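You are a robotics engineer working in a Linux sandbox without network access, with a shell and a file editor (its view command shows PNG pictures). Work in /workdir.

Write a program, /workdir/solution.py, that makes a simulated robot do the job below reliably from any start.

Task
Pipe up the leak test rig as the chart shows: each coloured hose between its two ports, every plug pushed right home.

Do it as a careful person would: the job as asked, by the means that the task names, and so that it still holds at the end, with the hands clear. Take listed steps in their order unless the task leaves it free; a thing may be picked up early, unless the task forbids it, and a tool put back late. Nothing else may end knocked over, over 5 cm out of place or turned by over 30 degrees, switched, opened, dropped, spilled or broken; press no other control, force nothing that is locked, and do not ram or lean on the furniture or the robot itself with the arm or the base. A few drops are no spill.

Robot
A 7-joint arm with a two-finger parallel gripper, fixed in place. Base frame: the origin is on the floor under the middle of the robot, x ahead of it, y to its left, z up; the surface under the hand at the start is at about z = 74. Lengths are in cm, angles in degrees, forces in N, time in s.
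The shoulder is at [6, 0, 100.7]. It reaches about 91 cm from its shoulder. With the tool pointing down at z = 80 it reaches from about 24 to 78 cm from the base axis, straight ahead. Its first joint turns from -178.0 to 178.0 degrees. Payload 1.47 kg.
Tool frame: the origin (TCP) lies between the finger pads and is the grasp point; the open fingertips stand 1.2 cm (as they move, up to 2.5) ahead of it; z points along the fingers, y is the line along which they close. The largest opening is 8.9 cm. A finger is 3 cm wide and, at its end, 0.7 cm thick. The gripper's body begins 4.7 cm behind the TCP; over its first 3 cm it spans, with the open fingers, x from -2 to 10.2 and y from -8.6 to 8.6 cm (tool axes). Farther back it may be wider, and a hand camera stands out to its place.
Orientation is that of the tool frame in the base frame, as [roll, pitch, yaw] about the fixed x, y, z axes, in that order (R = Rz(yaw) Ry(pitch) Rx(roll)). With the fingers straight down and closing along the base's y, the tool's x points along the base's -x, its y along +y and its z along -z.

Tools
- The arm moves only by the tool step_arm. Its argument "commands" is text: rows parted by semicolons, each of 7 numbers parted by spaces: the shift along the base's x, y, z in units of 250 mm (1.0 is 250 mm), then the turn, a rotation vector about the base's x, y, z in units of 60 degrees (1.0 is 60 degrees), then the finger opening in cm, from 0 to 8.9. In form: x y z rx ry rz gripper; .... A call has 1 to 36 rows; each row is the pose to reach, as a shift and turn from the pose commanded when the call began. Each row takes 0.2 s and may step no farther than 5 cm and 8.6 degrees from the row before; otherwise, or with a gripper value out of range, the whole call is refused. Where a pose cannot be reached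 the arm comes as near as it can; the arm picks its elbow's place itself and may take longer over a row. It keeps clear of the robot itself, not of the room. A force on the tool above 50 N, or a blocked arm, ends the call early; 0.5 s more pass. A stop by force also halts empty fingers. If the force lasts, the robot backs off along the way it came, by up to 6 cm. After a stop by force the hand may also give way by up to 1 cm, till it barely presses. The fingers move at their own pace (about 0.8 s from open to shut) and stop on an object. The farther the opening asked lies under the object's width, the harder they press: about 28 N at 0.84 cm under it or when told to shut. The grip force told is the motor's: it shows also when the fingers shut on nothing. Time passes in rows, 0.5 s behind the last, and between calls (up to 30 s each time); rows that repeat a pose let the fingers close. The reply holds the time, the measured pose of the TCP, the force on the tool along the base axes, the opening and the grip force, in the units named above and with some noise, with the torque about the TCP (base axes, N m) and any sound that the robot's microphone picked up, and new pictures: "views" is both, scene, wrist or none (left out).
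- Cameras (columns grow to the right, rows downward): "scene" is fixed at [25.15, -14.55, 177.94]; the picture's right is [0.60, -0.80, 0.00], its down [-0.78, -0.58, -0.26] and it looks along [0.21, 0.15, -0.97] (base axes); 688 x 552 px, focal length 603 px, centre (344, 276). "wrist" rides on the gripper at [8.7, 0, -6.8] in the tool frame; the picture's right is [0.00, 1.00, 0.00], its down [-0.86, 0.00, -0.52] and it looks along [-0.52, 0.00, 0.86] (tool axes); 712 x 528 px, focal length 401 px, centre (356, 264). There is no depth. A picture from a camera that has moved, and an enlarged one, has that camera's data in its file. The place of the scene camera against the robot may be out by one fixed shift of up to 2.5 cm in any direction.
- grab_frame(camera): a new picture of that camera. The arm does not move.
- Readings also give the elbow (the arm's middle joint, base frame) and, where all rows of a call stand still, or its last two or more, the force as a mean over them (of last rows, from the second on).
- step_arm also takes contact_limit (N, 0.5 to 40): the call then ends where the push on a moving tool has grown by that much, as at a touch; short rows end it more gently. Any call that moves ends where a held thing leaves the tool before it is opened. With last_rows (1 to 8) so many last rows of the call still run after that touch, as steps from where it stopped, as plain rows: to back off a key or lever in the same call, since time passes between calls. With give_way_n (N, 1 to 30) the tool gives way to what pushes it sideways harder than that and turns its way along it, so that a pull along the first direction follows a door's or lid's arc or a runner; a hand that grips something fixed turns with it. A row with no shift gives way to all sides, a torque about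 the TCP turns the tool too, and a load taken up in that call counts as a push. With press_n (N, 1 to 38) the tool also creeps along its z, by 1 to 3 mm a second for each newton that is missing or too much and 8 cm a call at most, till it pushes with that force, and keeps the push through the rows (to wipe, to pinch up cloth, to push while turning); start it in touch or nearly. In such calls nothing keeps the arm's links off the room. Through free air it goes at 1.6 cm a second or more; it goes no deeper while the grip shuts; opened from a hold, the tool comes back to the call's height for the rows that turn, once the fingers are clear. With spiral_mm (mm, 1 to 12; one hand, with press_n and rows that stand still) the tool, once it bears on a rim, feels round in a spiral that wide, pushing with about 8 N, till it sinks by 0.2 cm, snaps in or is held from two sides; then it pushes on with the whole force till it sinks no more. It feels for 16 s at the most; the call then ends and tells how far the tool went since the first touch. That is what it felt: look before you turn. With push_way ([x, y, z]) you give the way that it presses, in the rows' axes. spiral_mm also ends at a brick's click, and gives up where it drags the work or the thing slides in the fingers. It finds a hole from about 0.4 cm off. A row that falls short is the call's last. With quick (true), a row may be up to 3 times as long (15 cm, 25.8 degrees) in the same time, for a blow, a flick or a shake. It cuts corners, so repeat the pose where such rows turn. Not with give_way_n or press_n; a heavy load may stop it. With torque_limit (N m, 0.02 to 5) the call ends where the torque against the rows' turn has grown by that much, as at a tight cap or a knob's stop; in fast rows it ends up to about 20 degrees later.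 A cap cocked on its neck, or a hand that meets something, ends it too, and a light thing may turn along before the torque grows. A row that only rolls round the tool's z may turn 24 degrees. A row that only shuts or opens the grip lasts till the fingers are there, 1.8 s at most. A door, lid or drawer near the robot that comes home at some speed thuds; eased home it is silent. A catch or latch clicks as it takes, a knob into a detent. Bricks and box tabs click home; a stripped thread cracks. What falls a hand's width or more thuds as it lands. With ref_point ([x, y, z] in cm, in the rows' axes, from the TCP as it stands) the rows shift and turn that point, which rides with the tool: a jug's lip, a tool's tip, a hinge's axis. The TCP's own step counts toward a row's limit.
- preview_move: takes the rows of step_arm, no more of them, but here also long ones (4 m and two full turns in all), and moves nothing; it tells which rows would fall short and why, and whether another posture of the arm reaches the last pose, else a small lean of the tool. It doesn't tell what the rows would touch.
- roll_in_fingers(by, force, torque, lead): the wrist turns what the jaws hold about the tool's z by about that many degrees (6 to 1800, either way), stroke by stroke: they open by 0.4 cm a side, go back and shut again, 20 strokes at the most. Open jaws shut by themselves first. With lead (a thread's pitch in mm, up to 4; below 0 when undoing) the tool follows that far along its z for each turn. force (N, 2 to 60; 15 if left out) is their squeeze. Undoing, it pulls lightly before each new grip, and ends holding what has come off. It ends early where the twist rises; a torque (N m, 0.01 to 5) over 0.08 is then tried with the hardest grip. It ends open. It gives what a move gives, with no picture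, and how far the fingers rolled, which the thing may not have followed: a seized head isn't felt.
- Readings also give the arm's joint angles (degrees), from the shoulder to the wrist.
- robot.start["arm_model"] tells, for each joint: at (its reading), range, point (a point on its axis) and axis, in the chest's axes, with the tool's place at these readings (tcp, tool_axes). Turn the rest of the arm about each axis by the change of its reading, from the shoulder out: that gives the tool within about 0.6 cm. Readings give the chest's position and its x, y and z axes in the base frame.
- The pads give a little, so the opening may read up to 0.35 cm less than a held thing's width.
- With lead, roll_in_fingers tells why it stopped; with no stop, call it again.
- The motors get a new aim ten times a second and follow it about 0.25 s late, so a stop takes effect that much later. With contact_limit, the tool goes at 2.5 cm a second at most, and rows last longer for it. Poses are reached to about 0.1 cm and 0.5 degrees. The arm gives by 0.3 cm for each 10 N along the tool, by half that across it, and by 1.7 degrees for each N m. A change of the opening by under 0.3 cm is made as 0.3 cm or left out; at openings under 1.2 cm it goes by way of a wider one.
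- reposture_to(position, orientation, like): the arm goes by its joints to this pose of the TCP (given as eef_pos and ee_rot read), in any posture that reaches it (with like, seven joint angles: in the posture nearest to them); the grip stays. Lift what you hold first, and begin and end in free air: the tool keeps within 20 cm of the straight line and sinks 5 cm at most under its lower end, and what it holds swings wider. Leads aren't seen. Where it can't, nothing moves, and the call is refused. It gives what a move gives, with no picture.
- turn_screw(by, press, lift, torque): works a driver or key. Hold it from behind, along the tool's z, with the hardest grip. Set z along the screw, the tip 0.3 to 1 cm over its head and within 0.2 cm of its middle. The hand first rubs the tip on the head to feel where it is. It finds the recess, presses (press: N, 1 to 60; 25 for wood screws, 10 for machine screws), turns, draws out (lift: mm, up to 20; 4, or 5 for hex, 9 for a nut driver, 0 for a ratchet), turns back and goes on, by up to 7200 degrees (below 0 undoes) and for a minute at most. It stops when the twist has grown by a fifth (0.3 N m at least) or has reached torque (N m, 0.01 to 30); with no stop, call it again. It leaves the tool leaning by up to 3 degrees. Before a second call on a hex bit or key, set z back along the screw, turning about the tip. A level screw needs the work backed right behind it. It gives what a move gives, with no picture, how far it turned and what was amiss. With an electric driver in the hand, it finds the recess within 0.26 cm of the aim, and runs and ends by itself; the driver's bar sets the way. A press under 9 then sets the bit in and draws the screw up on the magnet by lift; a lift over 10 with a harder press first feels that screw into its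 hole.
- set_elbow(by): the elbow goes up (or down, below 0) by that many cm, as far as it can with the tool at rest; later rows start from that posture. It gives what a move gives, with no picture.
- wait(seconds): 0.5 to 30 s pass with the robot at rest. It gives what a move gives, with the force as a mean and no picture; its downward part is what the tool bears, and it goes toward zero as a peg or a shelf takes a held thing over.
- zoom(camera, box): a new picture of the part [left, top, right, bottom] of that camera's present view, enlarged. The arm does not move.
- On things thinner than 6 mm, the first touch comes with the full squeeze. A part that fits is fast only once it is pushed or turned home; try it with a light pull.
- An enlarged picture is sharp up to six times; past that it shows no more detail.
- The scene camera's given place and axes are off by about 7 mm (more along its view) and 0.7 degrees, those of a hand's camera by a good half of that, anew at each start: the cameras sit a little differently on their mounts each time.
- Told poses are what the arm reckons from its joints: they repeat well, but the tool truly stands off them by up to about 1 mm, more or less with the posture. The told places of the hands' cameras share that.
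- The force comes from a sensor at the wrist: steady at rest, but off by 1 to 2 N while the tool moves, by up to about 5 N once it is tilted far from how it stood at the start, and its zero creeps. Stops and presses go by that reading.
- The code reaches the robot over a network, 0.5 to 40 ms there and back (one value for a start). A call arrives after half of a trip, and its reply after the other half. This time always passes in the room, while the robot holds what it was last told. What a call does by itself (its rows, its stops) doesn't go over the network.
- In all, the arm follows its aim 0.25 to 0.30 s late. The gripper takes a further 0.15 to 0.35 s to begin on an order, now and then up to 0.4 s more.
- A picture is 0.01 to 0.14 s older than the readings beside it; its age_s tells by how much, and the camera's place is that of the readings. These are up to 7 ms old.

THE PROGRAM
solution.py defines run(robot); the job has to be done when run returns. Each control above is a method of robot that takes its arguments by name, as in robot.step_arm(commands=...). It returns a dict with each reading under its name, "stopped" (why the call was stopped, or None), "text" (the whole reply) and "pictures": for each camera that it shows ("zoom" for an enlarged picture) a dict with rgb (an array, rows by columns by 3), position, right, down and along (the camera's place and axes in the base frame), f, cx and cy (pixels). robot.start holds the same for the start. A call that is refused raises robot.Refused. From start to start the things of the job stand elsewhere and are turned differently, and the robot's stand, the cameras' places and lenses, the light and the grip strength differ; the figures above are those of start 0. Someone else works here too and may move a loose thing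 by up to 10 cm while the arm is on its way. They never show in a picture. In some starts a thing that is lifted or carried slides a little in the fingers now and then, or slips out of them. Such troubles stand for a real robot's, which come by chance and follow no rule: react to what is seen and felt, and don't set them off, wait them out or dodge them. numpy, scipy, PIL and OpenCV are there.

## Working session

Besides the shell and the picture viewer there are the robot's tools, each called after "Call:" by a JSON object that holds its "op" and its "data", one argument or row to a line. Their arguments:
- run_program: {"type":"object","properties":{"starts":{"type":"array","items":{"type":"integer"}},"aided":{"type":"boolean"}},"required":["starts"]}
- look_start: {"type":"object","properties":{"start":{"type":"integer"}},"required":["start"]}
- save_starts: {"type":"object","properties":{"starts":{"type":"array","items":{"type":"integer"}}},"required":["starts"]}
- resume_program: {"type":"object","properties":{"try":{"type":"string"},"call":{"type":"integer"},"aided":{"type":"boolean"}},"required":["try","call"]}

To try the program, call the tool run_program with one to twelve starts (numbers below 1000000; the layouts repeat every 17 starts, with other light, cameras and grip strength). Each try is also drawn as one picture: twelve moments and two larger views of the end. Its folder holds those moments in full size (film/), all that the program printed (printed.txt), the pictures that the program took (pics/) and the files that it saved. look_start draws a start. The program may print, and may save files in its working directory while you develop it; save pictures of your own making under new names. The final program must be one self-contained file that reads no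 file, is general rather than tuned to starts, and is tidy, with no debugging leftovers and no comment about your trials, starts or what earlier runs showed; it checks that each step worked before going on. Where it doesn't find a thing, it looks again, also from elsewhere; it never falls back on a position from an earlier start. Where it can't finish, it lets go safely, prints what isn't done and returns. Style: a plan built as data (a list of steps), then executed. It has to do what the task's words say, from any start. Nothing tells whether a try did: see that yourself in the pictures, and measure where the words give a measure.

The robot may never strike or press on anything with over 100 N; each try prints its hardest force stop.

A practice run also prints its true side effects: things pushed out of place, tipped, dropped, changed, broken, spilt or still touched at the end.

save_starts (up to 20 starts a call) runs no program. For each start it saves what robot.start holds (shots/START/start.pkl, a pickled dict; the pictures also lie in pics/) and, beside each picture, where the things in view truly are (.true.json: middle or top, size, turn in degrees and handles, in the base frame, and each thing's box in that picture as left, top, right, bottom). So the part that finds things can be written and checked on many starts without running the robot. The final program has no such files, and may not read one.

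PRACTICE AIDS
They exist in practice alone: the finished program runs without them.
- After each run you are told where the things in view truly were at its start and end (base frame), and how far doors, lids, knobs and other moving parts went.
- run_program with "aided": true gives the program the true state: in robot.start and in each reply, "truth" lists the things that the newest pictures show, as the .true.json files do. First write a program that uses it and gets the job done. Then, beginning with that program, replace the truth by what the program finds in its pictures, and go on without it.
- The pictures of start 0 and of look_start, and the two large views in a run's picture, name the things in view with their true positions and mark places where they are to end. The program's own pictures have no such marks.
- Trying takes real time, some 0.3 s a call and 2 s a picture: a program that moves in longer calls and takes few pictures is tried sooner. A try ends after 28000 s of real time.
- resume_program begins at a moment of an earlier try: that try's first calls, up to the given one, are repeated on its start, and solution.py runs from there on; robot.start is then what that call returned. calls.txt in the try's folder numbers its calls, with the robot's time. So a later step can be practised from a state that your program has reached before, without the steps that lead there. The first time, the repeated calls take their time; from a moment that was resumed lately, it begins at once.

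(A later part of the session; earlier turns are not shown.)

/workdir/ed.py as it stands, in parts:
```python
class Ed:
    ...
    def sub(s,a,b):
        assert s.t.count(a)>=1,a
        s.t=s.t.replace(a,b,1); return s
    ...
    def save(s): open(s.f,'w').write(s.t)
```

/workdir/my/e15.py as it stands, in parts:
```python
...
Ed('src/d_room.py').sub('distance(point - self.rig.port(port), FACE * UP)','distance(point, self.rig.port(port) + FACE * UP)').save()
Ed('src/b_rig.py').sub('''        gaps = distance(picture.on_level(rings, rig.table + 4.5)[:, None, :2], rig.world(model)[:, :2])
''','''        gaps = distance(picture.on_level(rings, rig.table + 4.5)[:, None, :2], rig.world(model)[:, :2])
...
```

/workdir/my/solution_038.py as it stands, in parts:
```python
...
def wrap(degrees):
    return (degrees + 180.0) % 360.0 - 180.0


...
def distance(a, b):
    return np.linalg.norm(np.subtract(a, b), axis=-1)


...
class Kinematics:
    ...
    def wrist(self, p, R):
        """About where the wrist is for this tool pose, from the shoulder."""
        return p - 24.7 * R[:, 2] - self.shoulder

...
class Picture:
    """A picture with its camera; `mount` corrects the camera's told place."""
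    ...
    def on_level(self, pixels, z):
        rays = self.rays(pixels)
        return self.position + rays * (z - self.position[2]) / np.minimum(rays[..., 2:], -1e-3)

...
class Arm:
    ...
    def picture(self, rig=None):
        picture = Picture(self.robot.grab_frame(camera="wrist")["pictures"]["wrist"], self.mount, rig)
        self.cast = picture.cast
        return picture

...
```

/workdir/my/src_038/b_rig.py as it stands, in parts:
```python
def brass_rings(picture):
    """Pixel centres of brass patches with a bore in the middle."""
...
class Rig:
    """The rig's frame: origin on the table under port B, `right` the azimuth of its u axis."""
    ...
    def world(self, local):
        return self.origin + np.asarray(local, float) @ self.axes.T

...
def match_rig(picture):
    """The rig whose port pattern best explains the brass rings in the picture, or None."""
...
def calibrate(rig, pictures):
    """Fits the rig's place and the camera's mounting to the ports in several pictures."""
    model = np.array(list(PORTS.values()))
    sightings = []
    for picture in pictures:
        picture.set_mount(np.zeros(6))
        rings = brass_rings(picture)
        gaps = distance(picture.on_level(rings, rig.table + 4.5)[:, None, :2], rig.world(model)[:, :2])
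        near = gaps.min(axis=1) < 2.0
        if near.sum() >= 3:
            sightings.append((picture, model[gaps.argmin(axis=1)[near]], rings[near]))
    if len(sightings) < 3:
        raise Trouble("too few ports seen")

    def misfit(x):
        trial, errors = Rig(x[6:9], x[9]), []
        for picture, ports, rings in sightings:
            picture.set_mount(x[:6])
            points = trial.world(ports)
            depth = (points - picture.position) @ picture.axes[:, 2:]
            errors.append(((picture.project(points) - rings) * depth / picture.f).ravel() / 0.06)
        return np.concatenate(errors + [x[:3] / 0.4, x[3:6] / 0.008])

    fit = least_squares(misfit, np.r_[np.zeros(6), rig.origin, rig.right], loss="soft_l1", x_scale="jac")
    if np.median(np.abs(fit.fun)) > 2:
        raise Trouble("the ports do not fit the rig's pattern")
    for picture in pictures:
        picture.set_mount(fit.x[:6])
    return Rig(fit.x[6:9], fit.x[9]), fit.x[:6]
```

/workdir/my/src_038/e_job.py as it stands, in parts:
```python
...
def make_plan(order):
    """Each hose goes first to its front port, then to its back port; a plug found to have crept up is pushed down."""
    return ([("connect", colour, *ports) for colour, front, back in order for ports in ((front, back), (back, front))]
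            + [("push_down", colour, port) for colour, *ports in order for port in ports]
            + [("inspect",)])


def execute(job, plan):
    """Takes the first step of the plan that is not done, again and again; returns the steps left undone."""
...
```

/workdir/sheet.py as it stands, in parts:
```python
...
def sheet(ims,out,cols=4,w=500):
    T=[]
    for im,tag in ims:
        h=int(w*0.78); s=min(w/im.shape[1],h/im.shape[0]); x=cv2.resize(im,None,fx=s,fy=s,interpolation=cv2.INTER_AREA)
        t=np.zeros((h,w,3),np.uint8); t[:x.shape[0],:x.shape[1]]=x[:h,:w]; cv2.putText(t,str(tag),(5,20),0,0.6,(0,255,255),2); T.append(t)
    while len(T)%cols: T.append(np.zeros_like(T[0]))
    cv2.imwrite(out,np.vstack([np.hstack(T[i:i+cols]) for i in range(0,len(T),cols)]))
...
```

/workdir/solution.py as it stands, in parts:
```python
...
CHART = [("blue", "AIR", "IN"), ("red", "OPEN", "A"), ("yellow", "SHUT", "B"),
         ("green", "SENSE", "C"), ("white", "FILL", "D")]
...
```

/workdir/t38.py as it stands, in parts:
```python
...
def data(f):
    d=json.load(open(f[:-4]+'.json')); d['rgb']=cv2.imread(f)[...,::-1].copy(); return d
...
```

View /workdir/my/sheet.png

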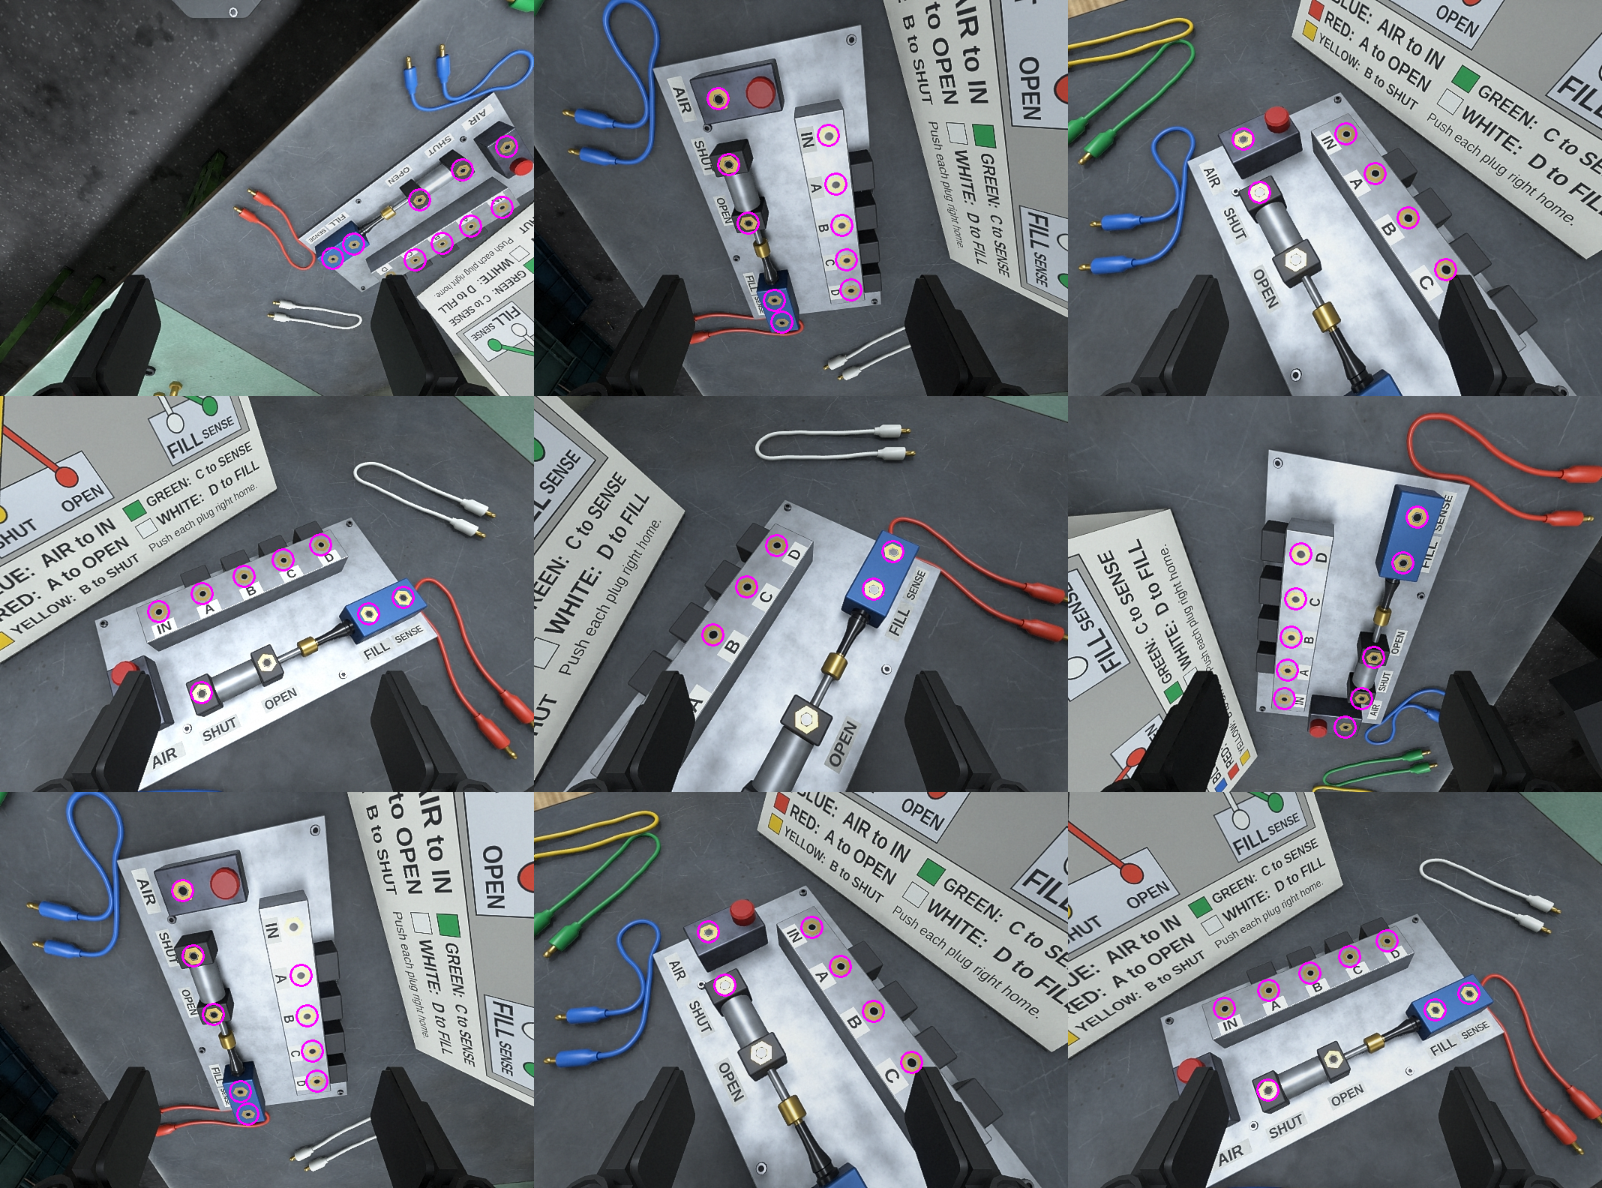

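```bash
cd /workdir; cp -r src my/src_pre39; cat > p41.py <<'E'
from ed import Ed
e=Ed('src/b_rig.py')
e.sub('''        rings = brass_rings(picture)
        gaps = distance(picture.on_level(rings, rig.table + 4.5)[:, None, :2], rig.world(model)[:, :2])
''','''        rings, matched = brass_rings(picture), match_rig(picture)
        if matched is not None and distance(matched.origin, rig.origin) < 8 and abs(wrap(matched.right - rig.right)) < 15:
            rig = matched
        gaps = distance(picture.on_level(rings, rig.table + 4.5)[:, None, :2], rig.world(model)[:, :2])
''')
e.save()
E
cat ed.py; cat load.py; PYTHONPATH=. python3 p41.py; awk 'length>120' src/*.py | head
cat > t41.py <<'E'
from t38 import *
import importlib.util, time
sp=importlib.util.spec_from_file_location('old','my/solution_038.py'); O=importlib.util.module_from_spec(sp); sp.loader.exec_module(O)
np.set_printoptions(precision=3,suppress=True,linewidth=200)
for run in sorted(glob.glob('runs/038_*')+glob.glob('runs/032_*')):
    fs=sorted((int(os.path.basename(f).split('_')[0]),f) for f in glob.glob(run+'/pics/*wrist.png'))[:14]
    k=0
    while (rig:=S.match_rig(S.Picture(data(fs[k][1])))) is None: k+=1
    out=[]
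    for M in (O,S):
        t=time.time()
        try:
            r,m=M.calibrate(M.Rig(rig.origin,rig.right),[M.Picture(data(f)) for _,f in fs[k+1:k+6]]); out.append((r.origin,round(r.right,2),m[:3],np.degrees(m[3:]),round(time.time()-t,1)))
        except Exception as e: out.append((str(e),))
    print(run,k,rig.origin); print('  old',*out[0]); print('  new',*out[1])
E
PYTHONPATH=.:$PYTHONPATH timeout 300 python3 t41.py
```

```text
class Ed:
    def __init__(s,f): s.f='/workdir/'+f; s.t=open(s.f).read()
    def sub(s,a,b):
        assert s.t.count(a)>=1,a
        s.t=s.t.replace(a,b,1); return s
    def between(s,a,b,new):
        i=s.t.index(a); j=s.t.index(b,i) if b else len(s.t)
        s.t=s.t[:i]+new+s.t[j:]; return s
    def save(s): open(s.f,'w').write(s.t)
import glob,sys,types
def load():
    m=types.ModuleType('sol'); sys.modules['sol']=m
    exec(compile(''.join(open(f).read() for f in sorted(glob.glob('/workdir/src/*.py'))),'sol','exec'),m.__dict__); return m
        if matched is not None and distance(matched.origin, rig.origin) < 8 and abs(wrap(matched.right - rig.right)) < 15:
runs/032_start112 0 [44.867 42.51  74.   ]
  old [44.307 41.41  73.876] -44.85 [-0.75  -0.221  0.831] [-0.003 -0.143 -0.257] 0.1
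  new [44.312 41.386 73.916] -44.76 [-0.773 -0.066  0.804] [ 0.244 -0.112 -0.315] 0.1
runs/032_start113 0 [40.721 44.821 74.   ]
  old [40.81  44.636 73.971] -45.15 [-0.062  0.168 -0.13 ] [-0.011 -0.226 -0.198] 0.1
  new [40.81  44.636 73.971] -45.15 [-0.062  0.168 -0.13 ] [-0.011 -0.226 -0.198] 0.1
runs/032_start114 1 [54.59  45.124 74.   ]
  old [54.937 44.878 73.946] -44.91 [ 0.417 -0.328 -0.588] [-0.181  0.143 -0.314] 0.1
  new [54.937 44.878 73.946] -44.91 [ 0.417 -0.328 -0.588] [-0.181  0.143 -0.314] 0.1
runs/032_start115 0 [48.75  45.038 74.   ]
  old [47.933 44.767 73.918] -44.81 [-0.011 -0.537 -0.132] [ 0.188 -0.084 -0.261] 0.1
  new [47.933 44.767 73.918] -44.81 [-0.011 -0.537 -0.132] [ 0.188 -0.084 -0.261] 0.1
runs/032_start116 0 [50.594 35.047 74.   ]
  old [51.422 34.209 73.933] -44.79 [-0.427 -0.004 -0.489] [-0.398 -0.323 -0.228] 0.1
  new [51.423 34.207 73.932] -44.8 [-0.424 -0.008 -0.49 ] [-0.406 -0.328 -0.217] 0.1
runs/032_start117 0 [54.82  36.924 74.   ]
  old [54.932 37.781 73.956] -44.48 [ 0.141  0.139 -0.424] [-0.043  0.569 -0.177] 0.1
  new [54.932 37.781 73.956] -44.48 [ 0.141  0.139 -0.424] [-0.043  0.569 -0.177] 0.1
runs/032_start118 0 [54.492 44.621 74.   ]
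  old [54.913 44.684 74.004] -45.09 [ 0.121  0.392 -0.126] [-0.222 -0.206 -0.141] 0.1
  new [54.913 44.684 74.004] -45.09 [ 0.121  0.392 -0.126] [-0.222 -0.206 -0.141] 0.1
runs/032_start119 0 [55.456 -2.303 74.   ]
  old [55.482 -2.322 73.914] -90.04 [-0.095  0.178 -0.124] [ 0.087  0.031 -0.465] 0.1
  new [55.482 -2.322 73.914] -90.04 [-0.095  0.178 -0.124] [ 0.087  0.031 -0.465] 0.1
runs/032_start120 0 [ 55.881 -11.802  74.   ]
  old [ 55.644 -12.208  73.935] -90.05 [-0.151 -0.24  -0.096] [-0.325 -0.325 -0.146] 0.1
  new [ 55.644 -12.208  73.935] -90.05 [-0.151 -0.24  -0.096] [-0.325 -0.325 -0.146] 0.1
runs/032_start121 1 [55.055 45.211 74.   ]
  old [55.036 44.733 73.891] -45.23 [-0.041 -0.079  0.569] [-0.236  0.265  0.233] 0.1
  new [55.036 44.733 73.891] -45.23 [-0.041 -0.079  0.569] [-0.236  0.265  0.233] 0.1
runs/032_start125 0 [50.459 -7.647 74.   ]
  old [50.359 -7.25  73.97 ] -90.01 [0.206 0.037 0.071] [ 0.102  0.029 -0.003] 0.1
  new [50.359 -7.25  73.97 ] -90.01 [0.206 0.037 0.071] [ 0.102  0.029 -0.003] 0.1
runs/032_start127 1 [48.455 44.909 74.   ]
  old [47.953 44.912 73.981] -44.82 [-0.44   0.211  0.291] [-0.136  0.015 -0.078] 0.1
  new [47.953 44.912 73.981] -44.82 [-0.44   0.211  0.291] [-0.136  0.015 -0.078] 0.1
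runs/038_start128 0 [55.403 44.627 74.   ]
  old [54.952 44.767 74.137] -44.83 [ 0.175 -0.068 -0.325] [-0.004  0.134 -0.505] 0.1
  new [54.952 44.767 74.137] -44.83 [ 0.175 -0.068 -0.325] [-0.004  0.134 -0.505] 0.1
runs/038_start133 0 [51.848 34.727 74.   ]
  old [51.412 34.066 73.993] -44.94 [ 0.132 -0.261  1.227] [-0.142  0.015 -0.403] 0.1
  new [51.412 34.066 73.993] -44.94 [ 0.132 -0.261  1.227] [-0.142  0.015 -0.403] 0.1
runs/038_start134 0 [55.243 37.829 74.   ]
  old [54.925 37.593 74.042] -45.11 [-0.165  0.078  0.523] [0.341 0.069 0.002] 0.1
  new [54.925 37.593 74.042] -45.11 [-0.165  0.078  0.523] [0.341 0.069 0.002] 0.1
runs/038_start136 0 [56.184 -2.235 74.   ]
  old [55.626 -2.229 73.946] -89.98 [-0.46  -0.452 -0.111] [-0.114  0.262  0.085] 0.1
  new [55.626 -2.229 73.946] -89.98 [-0.46  -0.452 -0.111] [-0.114  0.262  0.085] 0.1
runs/038_start137 0 [ 56.301 -12.166  74.   ]
  old [ 55.544 -12.115  73.983] -89.97 [ 0.094 -0.438 -0.142] [ 0.14   0.042 -0.258] 0.1
  new [ 55.544 -12.115  73.983] -89.97 [ 0.094 -0.438 -0.142] [ 0.14   0.042 -0.258] 0.2
runs/038_start138 0 [56.531 44.727 74.   ]
  old too few ports seen
  new [54.995 44.8   74.021] -45.26 [ 0.092 -0.775 -1.   ] [ 0.474 -0.085  0.105] 0.1
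runs/038_start139 1 [47.728 44.492 74.   ]
  old [47.764 44.776 73.998] -44.8 [-0.402  0.026  0.86 ] [ 0.279 -0.212  0.011] 0.1
  new [47.764 44.776 73.998] -44.8 [-0.402  0.026  0.86 ] [ 0.279 -0.212  0.011] 0.1
runs/038_start140 0 [47.738 37.593 74.   ]
  old [47.847 37.621 73.958] -45.03 [ 0.18   0.141 -0.258] [-0.009 -0.113  0.116] 0.1
  new [47.847 37.621 73.958] -45.03 [ 0.18   0.141 -0.258] [-0.009 -0.113  0.116] 0.1
runs/038_start141 0 [51.449 40.774 74.   ]
  old [51.281 41.194 73.961] -45.15 [-0.18   0.161 -0.794] [0.246 0.183 0.042] 0.1
  new [51.281 41.194 73.961] -45.15 [-0.18   0.161 -0.794] [0.246 0.183 0.042] 0.1
runs/038_start142 2 [50.628 -7.92  74.   ]
  old [50.518 -7.289 73.952] -90.1 [-0.209 -0.1    0.778] [-0.512 -0.225  0.417] 0.1
  new [50.518 -7.289 73.952] -90.1 [-0.209 -0.1    0.778] [-0.512 -0.225  0.417] 0.1
runs/038_start143 0 [55.47  2.79 74.  ]
  old [55.429  2.9   73.952] -89.85 [ 0.063  0.043 -0.223] [-0.058  0.067 -0.182] 0.1
  new [55.429  2.9   73.952] -89.85 [ 0.063  0.043 -0.223] [-0.058  0.067 -0.182] 0.1
runs/038_start144 0 [48.432 43.926 74.   ]
  old [47.976 44.705 73.907] -44.86 [ 0.648 -0.063  0.011] [ 0.246  0.208 -0.23 ] 0.1
  new [47.976 44.705 73.907] -44.86 [ 0.648 -0.063  0.011] [ 0.246  0.208 -0.23 ] 0.2
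```

```bash
cd /workdir; grep -n "def run" -B60 -A60 src/e_job.py | tail -130
```

```text
776-        self.proud = {port: lift for port, lift in self.proud.items() if lift > HOME}
777-        self.inspected = True
778-
779-    def push_down(self, colour, port):
780-        """Takes a plug that has crept up in its port by its neck, and pushes it right home again."""
781-        lean = self.lean_for(port, SHALLOW_ANGLES[0], 1, -1)
782-        self.inspected = False
783-        try:
784-            grasp = self.near_standing(colour, port, lean, NECK_SHIFT)
785-            self.lower(grasp, 0.5)
786-            self.weight = self.arm.force
787-            self.shut_on(grasp.plug)
788-            if self.width < 0.3:
789-                raise Trouble("the fingers missed the plug")
790-            for aim, R in self.rocking(self.rig.port(port), self.rig.right + lean, np.zeros(3), 4):
791-                self.press(22.0, aim, R)
792-            self.unload()
793-            del self.proud[port]
794-        finally:
795-            if self.arm.jaws < 8:
796-                self.let_go(unit(heading(self.rig.right + lean) + 0.8 * UP))
797-
798-    def stand_clear(self):
799-        if self.rig is not None:
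800-            self.travel(*self.reachable(self.rig.world((0, -18, 36)), hand_frame(self.rig.right + 90)))
801-
802-    def is_done(self, name, *arguments):
803-        if name == "connect":
804-            return self.is_latched(arguments[1])
805-        if name == "push_down":
806-            return arguments[1] not in self.proud or not self.is_latched(arguments[1])
807-        return self.order is not None if name == "survey" else self.inspected
808-
809-
810-TRIES = {"survey": 30, "connect": 30, "push_down": 4, "inspect": 30}
811-TIME_LIMIT = 4000.0
812-
813-
814-def make_plan(order):
815-    """Each hose goes first to its front port, then to its back port; a plug found to have crept up is pushed down."""
816-    return ([("connect", colour, *ports) for colour, front, back in order for ports in ((front, back), (back, front))]
817-            + [("push_down", colour, port) for colour, *ports in order for port in ports]
818-            + [("inspect",)])
819-
820-
821-def execute(job, plan):
822-    """Takes the first step of the plan that is not done, again and again; returns the steps left undone."""
823-    tries = Counter()
824-    while job.arm.reading["clock"] < TIME_LIMIT:
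825-        step = next((s for s in plan if tries[s] < TRIES[s[0]] and not job.is_done(*s)), None)
826-        if step is None:
827-            break
828-        tries[step] += 1
829-        try:
830-            getattr(job, step[0])(*step[1:])
831-        except Trouble as trouble:
832-            print(f"{' '.join(step[:3])}: {trouble}")
833-    return [step for step in plan if not job.is_done(*step)]
834-
835-
836:def run(robot):
837-    job = Job(robot)
838-    left = execute(job, [("survey",)])
839-    left = left + make_plan(CHART) if left else execute(job, make_plan(job.order))
840-    try:
841-        job.stand_clear()
842-    except Trouble as trouble:
843-        print(f"stand clear: {trouble}")
844-    print("Not done: " + "; ".join(" ".join(step[:3]) for step in left) if left else "All five hoses are piped up.")
```

```bash
cd /workdir; cat > p42.py <<'E'
from ed import Ed
e=Ed('src/b_rig.py')
e.sub('''        rings, matched = brass_rings(picture), match_rig(picture)
        if matched is not None and distance(matched.origin, rig.origin) < 8 and abs(wrap(matched.right - rig.right)) < 15:
            rig = matched
''','''        rings, match = brass_rings(picture), match_rig(picture)
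        if match is not None and distance(match.origin, rig.origin) < 8 and abs(wrap(match.right - rig.right)) < 15:
            rig = match
''')
e.save()
e=Ed('src/e_job.py')
e.sub('''    left = execute(job, [("survey",)])
    left = left + make_plan(CHART) if left else execute(job, make_plan(job.order))
''','''    left = execute(job, [("survey",)])
    if left:
        left += [step for step in make_plan(CHART) if step[0] == "connect"]
    else:
        left = execute(job, make_plan(job.order))
''')
e.save()
E
PYTHONPATH=. python3 p42.py; cat src/*.py > solution.py; awk 'length>120' solution.py; python3 -m py_compile solution.py && diff my/solution_038.py solution.py; cp solution.py my/solution_039.py; PYTHONPATH=.:$PYTHONPATH timeout 300 python3 t41.py | grep -A2 start138
```

```text
425c425,427
<         rings = brass_rings(picture)
---
>         rings, match = brass_rings(picture), match_rig(picture)
>         if match is not None and distance(match.origin, rig.origin) < 8 and abs(wrap(match.right - rig.right)) < 15:
>             rig = match
1873c1875,1878
<     left = left + make_plan(CHART) if left else execute(job, make_plan(job.order))
---
>     if left:
>         left += [step for step in make_plan(CHART) if step[0] == "connect"]
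>     else:
>         left = execute(job, make_plan(job.order))
runs/038_start138 0 [56.531 44.727 74.   ]
  old too few ports seen
  new [54.995 44.8   74.021] -45.26 [ 0.092 -0.775 -1.   ] [ 0.474 -0.085  0.105] 0.2
```

View /workdir/runs/038_start139/film.png

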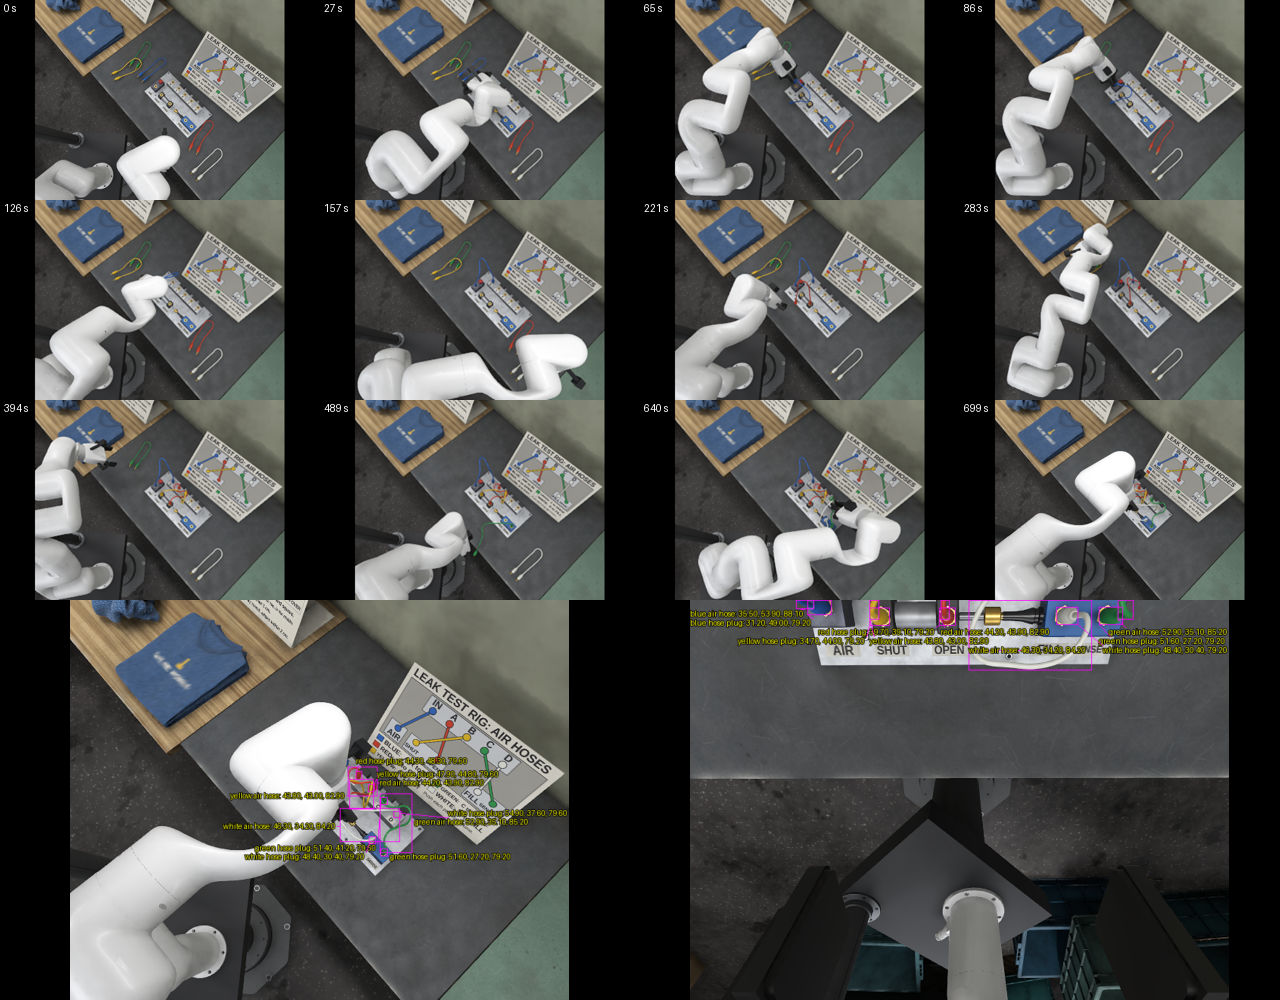

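View /workdir/runs/038_start144/film.png

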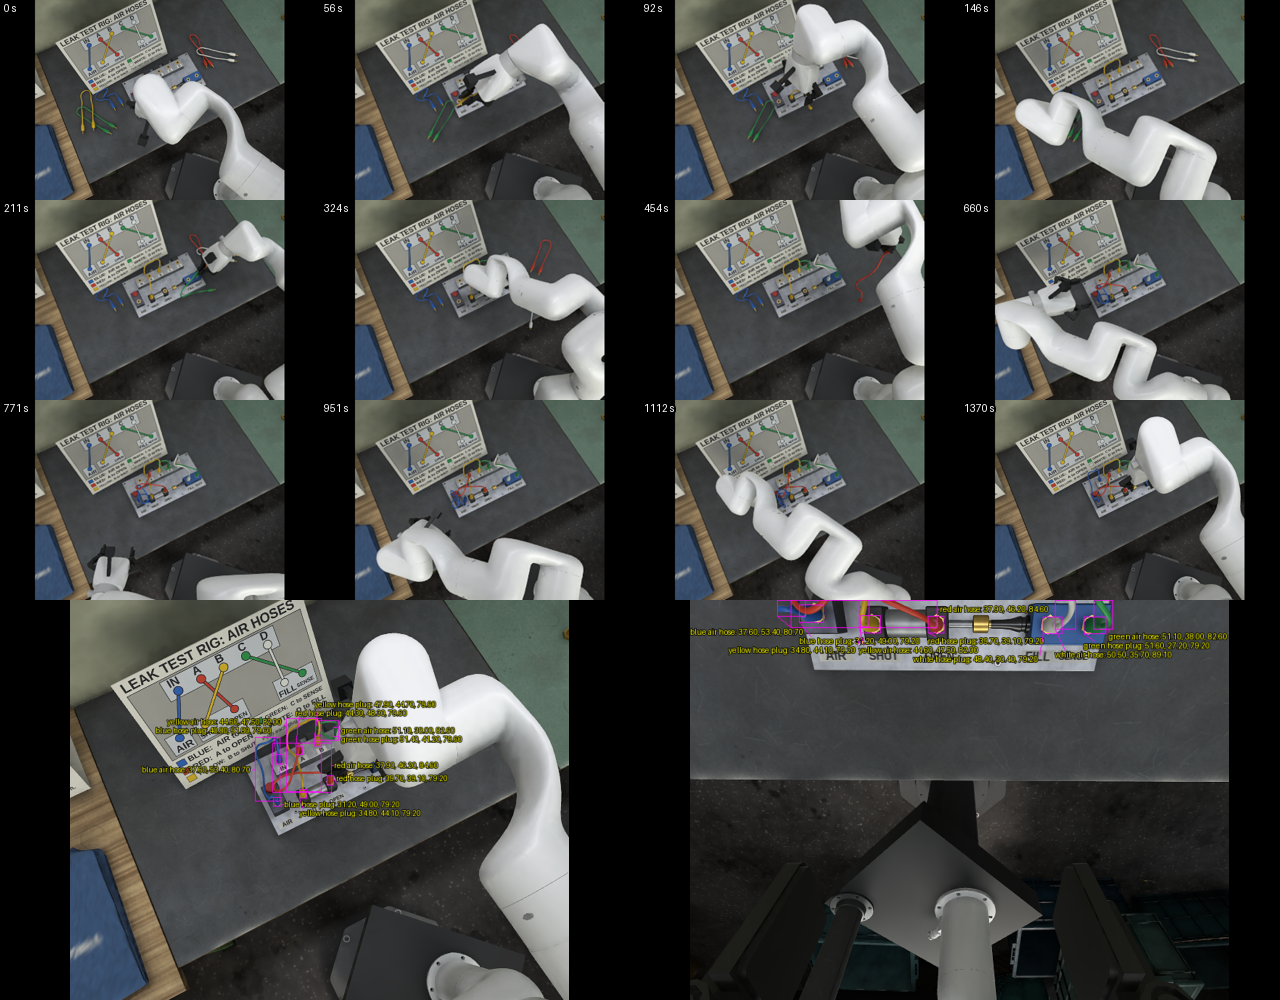

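```bash
cd /workdir; cat > t43.py <<'E'
from t38 import *
ims=[]
for run in sys.argv[1:]:
    fs=sorted((int(os.path.basename(f).split('_')[0]),f) for f in glob.glob(run+'/pics/*wrist.png'))
    ims.append(np.hstack([cv2.resize(cv2.imread(f),None,fx=0.7,fy=0.7) for _,f in fs[-4:]]))
cv2.imwrite('my/sheet.png',np.vstack(ims))
E
PYTHONPATH=.:$PYTHONPATH python3 t43.py runs/038_start139 runs/038_start144
```

```text
(no output)
```

View /workdir/my/sheet.png

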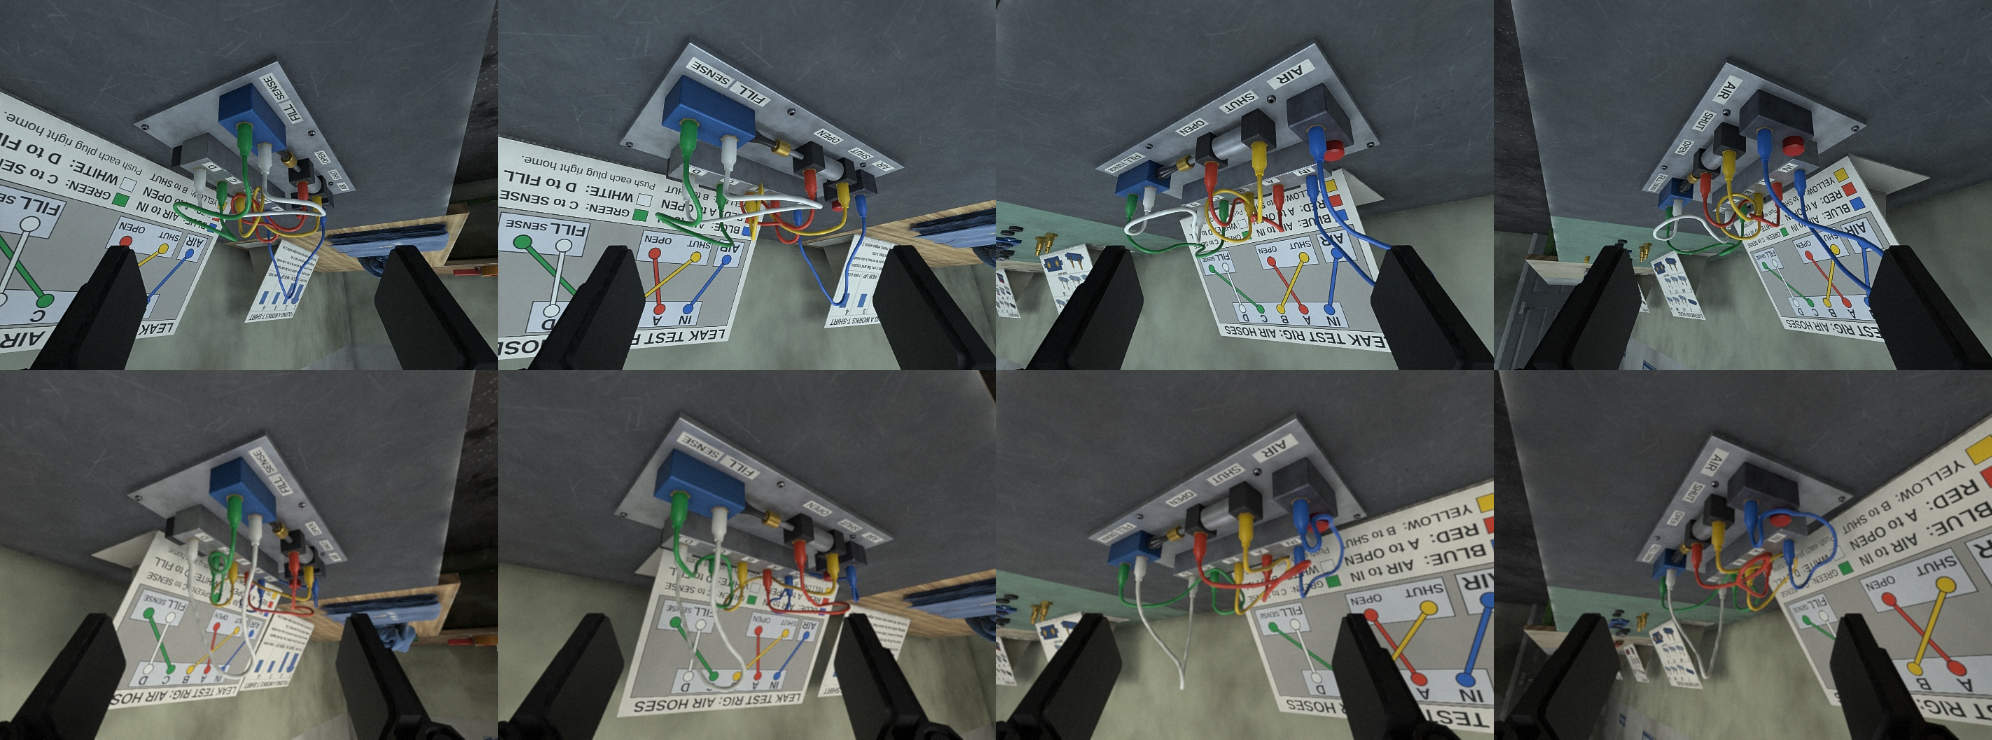

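Call:
{"op": "run_program", "data": {
  "starts": [138,145,146,147,148,149,150,151]
}}

```text
start 138: the program ran to its end; ended at 734 s after 615 calls; force stops 0; side effects: none; picture: runs/039_start138/film.png
truly, at the start (base frame, cm): blue air hose middle [31.1, 44.1, 74.4]; blue hose plug middle [28.1, 38.9, 74.7], turned -70.0 degrees; blue hose plug middle [29.5, 34.9, 74.7], turned -70.0 degrees; red air hose middle [57.9, 20.0, 74.3]; red hose plug middle [48.2, 14.7, 74.7], turned -36.0 degrees; red hose plug middle [51.6, 12.2, 74.7], turned -36.0 degrees; yellow air hose middle [16.2, 62.6, 74.5]; yellow hose plug middle [6.9, 57.3, 74.7], turned -50.0 degrees; yellow hose plug middle [8.8, 55.0, 74.7], turned -54.0 degrees; green air hose middle [21.7, 56.7, 74.3]; green hose plug middle [17.2, 46.8, 74.7], turned -15.0 degrees; green hose plug middle [21.3, 46.1, 74.7], turned -14.0 degrees; white air hose middle [79.0, 28.9, 74.3]; white hose plug middle [74.2, 19.3, 74.7], turned -16.0 degrees; white hose plug middle [78.2, 18.2, 74.7], turned -16.0 degrees
truly, at the end (base frame, cm): blue air hose middle [42.4, 46.3, 81.4]; blue hose plug middle [47.9, 51.8, 79.6], turned 49.0 degrees; blue hose plug middle [38.3, 49.0, 79.2], turned 44.0 degrees; red air hose middle [46.8, 47.4, 86.7]; red hose plug middle [46.7, 39.1, 79.2], turned -115.0 degrees; red hose plug middle [51.4, 48.3, 79.6], turned 0.0 degrees; yellow air hose middle [48.7, 46.2, 89.1]; yellow hose plug middle [41.8, 44.0, 79.2], turned -97.0 degrees; yellow hose plug middle [55.0, 44.7, 79.6], turned -1.0 degrees; green air hose middle [62.9, 36.6, 84.3]; green hose plug middle [58.5, 41.2, 79.6], turned 34.0 degrees; green hose plug middle [58.6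, 27.2, 79.2], turned 34.0 degrees; white air hose middle [61.8, 31.0, 84.7]; white hose plug middle [55.4, 30.4, 79.2], turned -117.0 degrees; white hose plug middle [62.0, 37.7, 79.6], turned 65.0 degrees
connect blue IN: the arm cannot get there
All five hoses are piped up.

start 145: the program ran to its end; ended at 708 s after 577 calls; force stops 0; side effects: none; picture: runs/039_start145/film.png
truly, at the start (base frame, cm): blue air hose middle [31.9, 50.1, 74.3]; blue hose plug middle [23.2, 44.3, 74.7], turned -51.0 degrees; blue hose plug middle [25.8, 41.0, 74.7], turned -51.0 degrees; red air hose middle [56.7, 20.5, 74.3]; red hose plug middle [46.9, 17.3, 74.7], turned -24.0 degrees; red hose plug middle [50.7, 15.6, 74.7], turned -24.0 degrees; yellow air hose middle [21.6, 72.3, 74.3]; yellow hose plug middle [13.5, 65.2, 74.7], turned -38.0 degrees; yellow hose plug middle [16.8, 62.7, 74.7], turned -38.0 degrees; green air hose middle [21.2, 63.6, 74.3]; green hose plug middle [13.2, 56.1, 74.7], turned -27.0 degrees; green hose plug middle [17.0, 54.2, 74.7], turned -27.0 degrees; white air hose middle [67.2, 21.1, 74.3]; white hose plug middle [63.4, 11.0, 74.7], turned -10.0 degrees; white hose plug middle [67.5, 10.3, 74.7], turned -10.0 degrees
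truly, at the end (base frame, cm): blue air hose middle [42.4, 53.6, 88.2]; blue hose plug middle [38.3, 49.0, 79.2], turned -135.0 degrees; blue hose plug middle [47.9, 51.8, 79.6], turned -71.0 degrees; red air hose middle [46.8, 47.0, 81.9]; red hose plug middle [46.8, 39.1, 79.2], turned -114.0 degrees; red hose plug middle [51.4, 48.3, 79.6], turned 12.0 degrees; yellow air hose middle [49.3, 41.2, 82.8]; yellow hose plug middle [41.8, 44.0, 79.2], turned -74.0 degrees; yellow hose plug middle [54.9, 44.8, 79.6], turned 52.0 degrees; green air hose middle [54.7, 36.2, 82.8]; green hose plug middle [58.6, 27.2, 79.2], turned -116.0 degrees; green hose plug middle [58.5, 41.2, 79.6], turned 4.0 degrees; white air hose middle [61.2, 30.5, 84.7]; white hose plug middle [55.4, 30.4, 79.2], turned -105.0 degrees; white hose plug middle [62.0, 37.7, 79.6], turned 79.0 degrees
connect red A: the plug is no longer where it was seen
All five hoses are piped up.

start 146: the program ran to its end; ended at 918 s after 748 calls; force stops 0; side effects: none; picture: runs/039_start146/film.png
truly, at the start (base frame, cm): blue air hose middle [20.9, 42.9, 74.8]; blue hose plug middle [14.0, 34.9, 74.7], turned -34.0 degrees; blue hose plug middle [17.5, 32.6, 74.7], turned -34.0 degrees; red air hose middle [43.9, 24.9, 77.8]; red hose plug middle [39.7, 17.1, 74.8], turned -35.0 degrees; red hose plug middle [43.4, 15.0, 74.7], turned -32.0 degrees; yellow air hose middle [6.4, 65.2, 74.3]; yellow hose plug middle [-0.8, 57.2, 74.7], turned -31.0 degrees; yellow hose plug middle [2.8, 55.1, 74.7], turned -31.0 degrees; green air hose middle [19.9, 47.1, 74.3]; green hose plug middle [10.2, 42.7, 74.7], turned -55.0 degrees; green hose plug middle [12.5, 39.2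, 74.7], turned -55.0 degrees; white air hose middle [79.6, 15.0, 74.3]; white hose plug middle [68.9, 15.7, 74.7], turned -83.0 degrees; white hose plug middle [69.4, 11.5, 74.7], turned -83.0 degrees
truly, at the end (base frame, cm): blue air hose middle [31.5, 42.6, 85.7]; blue hose plug middle [37.3, 48.3, 79.6], turned 169.0 degrees; blue hose plug middle [27.7, 45.5, 79.2], turned 48.0 degrees; red air hose middle [36.3, 41.3, 86.9]; red hose plug middle [36.1, 35.6, 79.2], turned -102.0 degrees; red hose plug middle [40.8, 44.7, 79.6], turned -3.0 degrees; yellow air hose middle [37.6, 42.5, 83.2]; yellow hose plug middle [31.2, 40.5, 79.2], turned -75.0 degrees; green air hose middle [43.8, 32.1, 85.4]; green hose plug middle [48.0, 23.7, 79.2], turned -115.0 degrees; white air hose middle [46.4, 32.8, 88.6]; white hose plug middle [44.8, 26.9, 79.2], turned -113.0 degrees
connect blue AIR: the plug slipped out
connect blue AIR: the plug slipped out
connect yellow B: something is under the fingers
connect white D: the plug slipped out
All five hoses are piped up.

start 147: the program ran to its end; ended at 844 s after 736 calls; force stops 0; side effects: none; picture: runs/039_start147/film.png
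truly, at the start (base frame, cm): blue air hose middle [26.5, 64.3, 74.4]; blue hose plug middle [16.3, 60.7, 74.8], turned -60.0 degrees; blue hose plug middle [18.5, 57.0, 74.7], turned -59.0 degrees; red air hose middle [59.5, 26.9, 74.3]; red hose plug middle [50.4, 21.3, 74.7], turned -47.0 degrees; red hose plug middle [53.2, 18.2, 74.7], turned -47.0 degrees; yellow air hose middle [6.7, 56.3, 74.3]; yellow hose plug middle [-3.8, 57.1, 74.7], turned -79.0 degrees; yellow hose plug middle [-3.7, 52.3, 74.7], turned -81.0 degrees; green air hose middle [13.5, 57.1, 74.5]; green hose plug middle [4.6, 51.0, 74.8], turned -45.0 degrees; green hose plug middle [7.2, 48.4, 74.7], turned -47.0 degrees; white air hose middle [75.8, 15.3, 74.3]; white hose plug middle [65.1, 15.8, 74.7], turned -81.0 degrees; white hose plug middle [65.7, 11.6, 74.7], turned -81.0 degrees
truly, at the end (base frame, cm): blue air hose middle [31.0, 46.5, 86.7]; blue hose plug middle [24.1, 49.0, 79.2], turned -129.0 degrees; red air hose middle [31.8, 45.5, 86.4]; red hose plug middle [32.6, 39.1, 79.2], turned 23.0 degrees; yellow air hose middle [35.3, 46.5, 85.0]; yellow hose plug middle [27.6, 44.0, 79.3], turned -146.0 degrees; green air hose middle [40.1, 34.7, 82.9]; green hose plug middle [44.5, 27.2, 79.2], turned 48.0 degrees; white air hose middle [43.2, 36.1, 88.5]; white hose plug middle [41.3, 30.4, 79.2], turned -110.0 degrees; white hose plug middle [47.9, 37.7, 79.6], turned -82.0 degrees
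connect yellow B: something is under the fingers
All five hoses are piped up.

start 148: the program ran to its end; ended at 792 s after 678 calls; force stops 0; side effects: none; picture: runs/039_start148/film.png
truly, at the start (base frame, cm): blue air hose middle [29.4, 46.0, 74.3]; blue hose plug middle [22.6, 38.8, 74.7], turned -48.0 degrees; blue hose plug middle [25.5, 35.7, 74.7], turned -48.0 degrees; red air hose middle [56.7, 26.4, 77.5]; red hose plug middle [48.6, 20.8, 74.7], turned -43.0 degrees; red hose plug middle [51.7, 17.9, 74.8], turned -43.0 degrees; yellow air hose middle [17.0, 63.4, 74.3]; green air hose middle [23.8, 56.6, 74.3]; green hose plug middle [19.4, 46.8, 74.7], turned -13.0 degrees; green hose plug middle [23.5, 45.9, 74.7], turned -13.0 degrees; white air hose middle [76.4, 23.4, 74.3]; white hose plug middle [72.3, 13.5, 74.7], turned -12.0 degrees; white hose plug middle [76.4, 12.7, 74.7], turned -12.0 degrees
truly, at the end (base frame, cm): blue air hose middle [41.3, 53.9, 87.5]; blue hose plug middle [38.3, 49.0, 79.2], turned -135.0 degrees; red air hose middle [44.1, 44.2, 81.7]; red hose plug middle [46.8, 39.1, 79.2], turned -148.0 degrees; red hose plug middle [51.4, 48.3, 79.6], turned 103.0 degrees; yellow air hose middle [47.4, 46.7, 88.9]; yellow hose plug middle [54.9, 44.8, 79.6], turned 59.0 degrees; yellow hose plug middle [41.8, 44.0, 79.2], turned -22.0 degrees; green air hose middle [56.1, 37.0, 83.6]; green hose plug middle [58.5, 41.3, 79.6], turned 90.0 degrees; green hose plug middle [58.6, 27.2, 79.3], turned 31.0 degrees; white air hose middle [56.9, 38.4, 84.5]; white hose plug middle [55.4, 30.4, 79.2], turned -115.0 degrees; white hose plug middle [62.0, 37.7, 79.6], turned 8.0 degrees
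push_down green C: out of reach
All five hoses are piped up.

start 149: the program ran to its end; ended at 724 s after 601 calls; force stops 0; side effects: none; picture: runs/039_start149/film.png
truly, at the start (base frame, cm): blue air hose middle [28.2, 54.1, 74.3]; blue hose plug middle [19.0, 51.1, 74.7], turned -80.0 degrees; blue hose plug middle [19.8, 47.0, 74.7], turned -80.0 degrees; red air hose middle [67.2, 22.5, 74.5]; red hose plug middle [56.2, 22.0, 74.7], turned -77.0 degrees; red hose plug middle [57.9, 17.4, 74.8], turned -74.0 degrees; yellow air hose middle [17.1, 58.3, 74.7]; yellow hose plug middle [7.7, 53.0, 74.7], turned -47.0 degrees; yellow hose plug middle [10.5, 49.9, 74.7], turned -47.0 degrees; green air hose middle [20.2, 70.3, 74.3]; green hose plug middle [14.7, 61.0, 74.7], turned -19.0 degrees; green hose plug middle [18.7, 59.6, 74.7], turned -19.0 degrees; white air hose middle [58.1, 18.1, 74.3]; white hose plug middle [47.4, 17.0, 74.7], turned -74.0 degrees; white hose plug middle [48.7, 13.0, 74.7], turned -73.0 degrees
truly, at the end (base frame, cm): blue air hose middle [36.5, 44.7, 84.2]; blue hose plug middle [40.8, 51.8, 79.6], turned -163.0 degrees; blue hose plug middle [31.2, 49.0, 79.2], turned 47.0 degrees; red air hose middle [43.9, 41.1, 82.0]; red hose plug middle [39.7, 39.1, 79.2], turned -118.0 degrees; red hose plug middle [44.3, 48.3, 79.6], turned 34.0 degrees; yellow air hose middle [43.6, 41.9, 83.4]; yellow hose plug middle [34.8, 44.0, 79.2], turned -69.0 degrees; yellow hose plug middle [47.9, 44.8, 79.6], turned 60.0 degrees; green air hose middle [47.8, 36.8, 82.0]; green hose plug middle [51.4, 41.2, 79.6], turned 0.0 degrees; green hose plug middle [51.5, 27.3, 79.2], turned 42.0 degrees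; white air hose middle [49.8, 36.6, 88.2]; white hose plug middle [48.4, 30.4, 79.2], turned -114.0 degrees; white hose plug middle [54.9, 37.7, 79.6], turned -19.0 degrees
connect red OPEN: the fingers did not shut on the plug alone
All five hoses are piped up.

start 150: the program ran to its end; ended at 779 s after 625 calls; force stops 0; side effects: none; picture: runs/039_start150/film.png
truly, at the start (base frame, cm): blue air hose middle [24.3, 40.8, 74.3]; blue hose plug middle [14.7, 35.8, 74.7], turned -51.0 degrees; blue hose plug middle [17.4, 32.6, 74.7], turned -51.0 degrees; red air hose middle [57.1, 8.1, 74.5]; red hose plug middle [46.5, 7.1, 74.7], turned -75.0 degrees; red hose plug middle [47.5, 3.3, 74.7], turned -75.0 degrees; yellow air hose middle [16.8, 50.2, 74.3]; yellow hose plug middle [6.2, 48.5, 74.7], turned -70.0 degrees; yellow hose plug middle [7.4, 45.2, 74.7], turned -74.0 degrees; green air hose middle [26.9, 48.9, 74.6]; green hose plug middle [16.8, 45.7, 74.7], turned 103.0 degrees; green hose plug middle [18.5, 43.6, 74.9], turned 133.0 degrees; white air hose middle [64.0, 10.2, 74.4]; white hose plug middle [57.1, 2.3, 74.8], turned -29.0 degrees; white hose plug middle [58.9, 0.9, 74.7], turned -41.0 degrees; hose chart middle [63.7, 48.5, 87.3], turned -47.0 degrees
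truly, at the end (base frame, cm): blue air hose middle [41.9, 35.4, 85.4]; blue hose plug middle [34.7, 38.4, 79.2], turned -122.0 degrees; blue hose plug middle [44.3, 41.2, 79.6], turned -66.0 degrees; red air hose middle [41.3, 34.8, 85.0]; red hose plug middle [47.8, 37.7, 79.6], turned 167.0 degrees; red hose plug middle [43.2, 28.5, 79.2], turned 34.0 degrees; yellow air hose middle [45.2, 37.6, 83.4]; yellow hose plug middle [51.4, 34.1, 79.6], turned -42.0 degrees; yellow hose plug middle [38.3, 33.4, 79.2], turned 47.0 degrees; green air hose middle [53.1, 24.4, 89.1]; green hose plug middle [55.1, 16.6, 79.2], turned 43.0 degrees; green hose plug middle [55.0, 30.6, 79.6], turned 75.0 degrees; white air hose middle [55.3, 23.3, 89.5]; white hose plug middle [51.9, 19.8, 79.2], turned -122.0 degrees; white hose plug middle [58.5, 27.1, 79.6], turned 24.0 degrees
connect blue IN: something is under the fingers
All five hoses are piped up.

start 151: the program ran to its end; ended at 936 s after 708 calls; force stops 0; side effects: none; picture: runs/039_start151/film.png
truly, at the start (base frame, cm): blue air hose middle [30.2, 42.1, 74.3]; blue hose plug middle [26.3, 32.6, 74.7], turned -20.0 degrees; blue hose plug middle [30.2, 31.1, 74.7], turned -20.0 degrees; red air hose middle [76.7, 20.0, 74.4]; red hose plug middle [66.3, 15.8, 74.8], turned -60.0 degrees; red hose plug middle [70.1, 11.8, 74.7], turned -54.0 degrees; yellow air hose middle [25.6, 72.7, 74.3]; yellow hose plug middle [19.5, 63.8, 74.7], turned -23.0 degrees; yellow hose plug middle [23.3, 62.2, 74.7], turned -23.0 degrees; green air hose middle [22.8, 53.8, 74.3]; green hose plug middle [17.0, 44.7, 74.7], turned -20.0 degrees; green hose plug middle [20.9, 43.3, 74.7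], turned -20.0 degrees; white air hose middle [66.8, 16.0, 74.3]; white hose plug middle [60.5, 7.2, 74.7], turned -24.0 degrees; white hose plug middle [64.4, 5.6, 74.7], turned -28.0 degrees; folded blue t-shirt middle [-4.0, 78.1, 76.9], turned -44.0 degrees
truly, at the end (base frame, cm): blue air hose middle [45.4, 39.2, 84.0]; blue hose plug middle [38.3, 41.9, 79.2], turned -145.0 degrees; blue hose plug middle [47.9, 44.8, 79.6], turned -96.0 degrees; red air hose middle [45.0, 34.7, 84.2]; red hose plug middle [46.8, 32.0, 79.2], turned -109.0 degrees; red hose plug middle [51.4, 41.2, 79.6], turned 80.0 degrees; yellow air hose middle [47.3, 33.3, 83.8]; yellow hose plug middle [41.8, 37.0, 79.2], turned -69.0 degrees; yellow hose plug middle [54.9, 37.7, 79.6], turned 104.0 degrees; green air hose middle [62.8, 29.6, 83.8]; green hose plug middle [58.6, 20.2, 79.2], turned 33.0 degrees; white air hose middle [64.0, 25.2, 84.3]; white hose plug middle [55.5, 23.3, 79.2], turned -116.0 degrees
connect blue IN: the plug slipped out
connect white FILL: something is under the fingers
connect white FILL: the fingers did not shut on the plug alone
connect white FILL: the plug slipped out
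connect white FILL: something is under the fingers
All five hoses are piped up.
```

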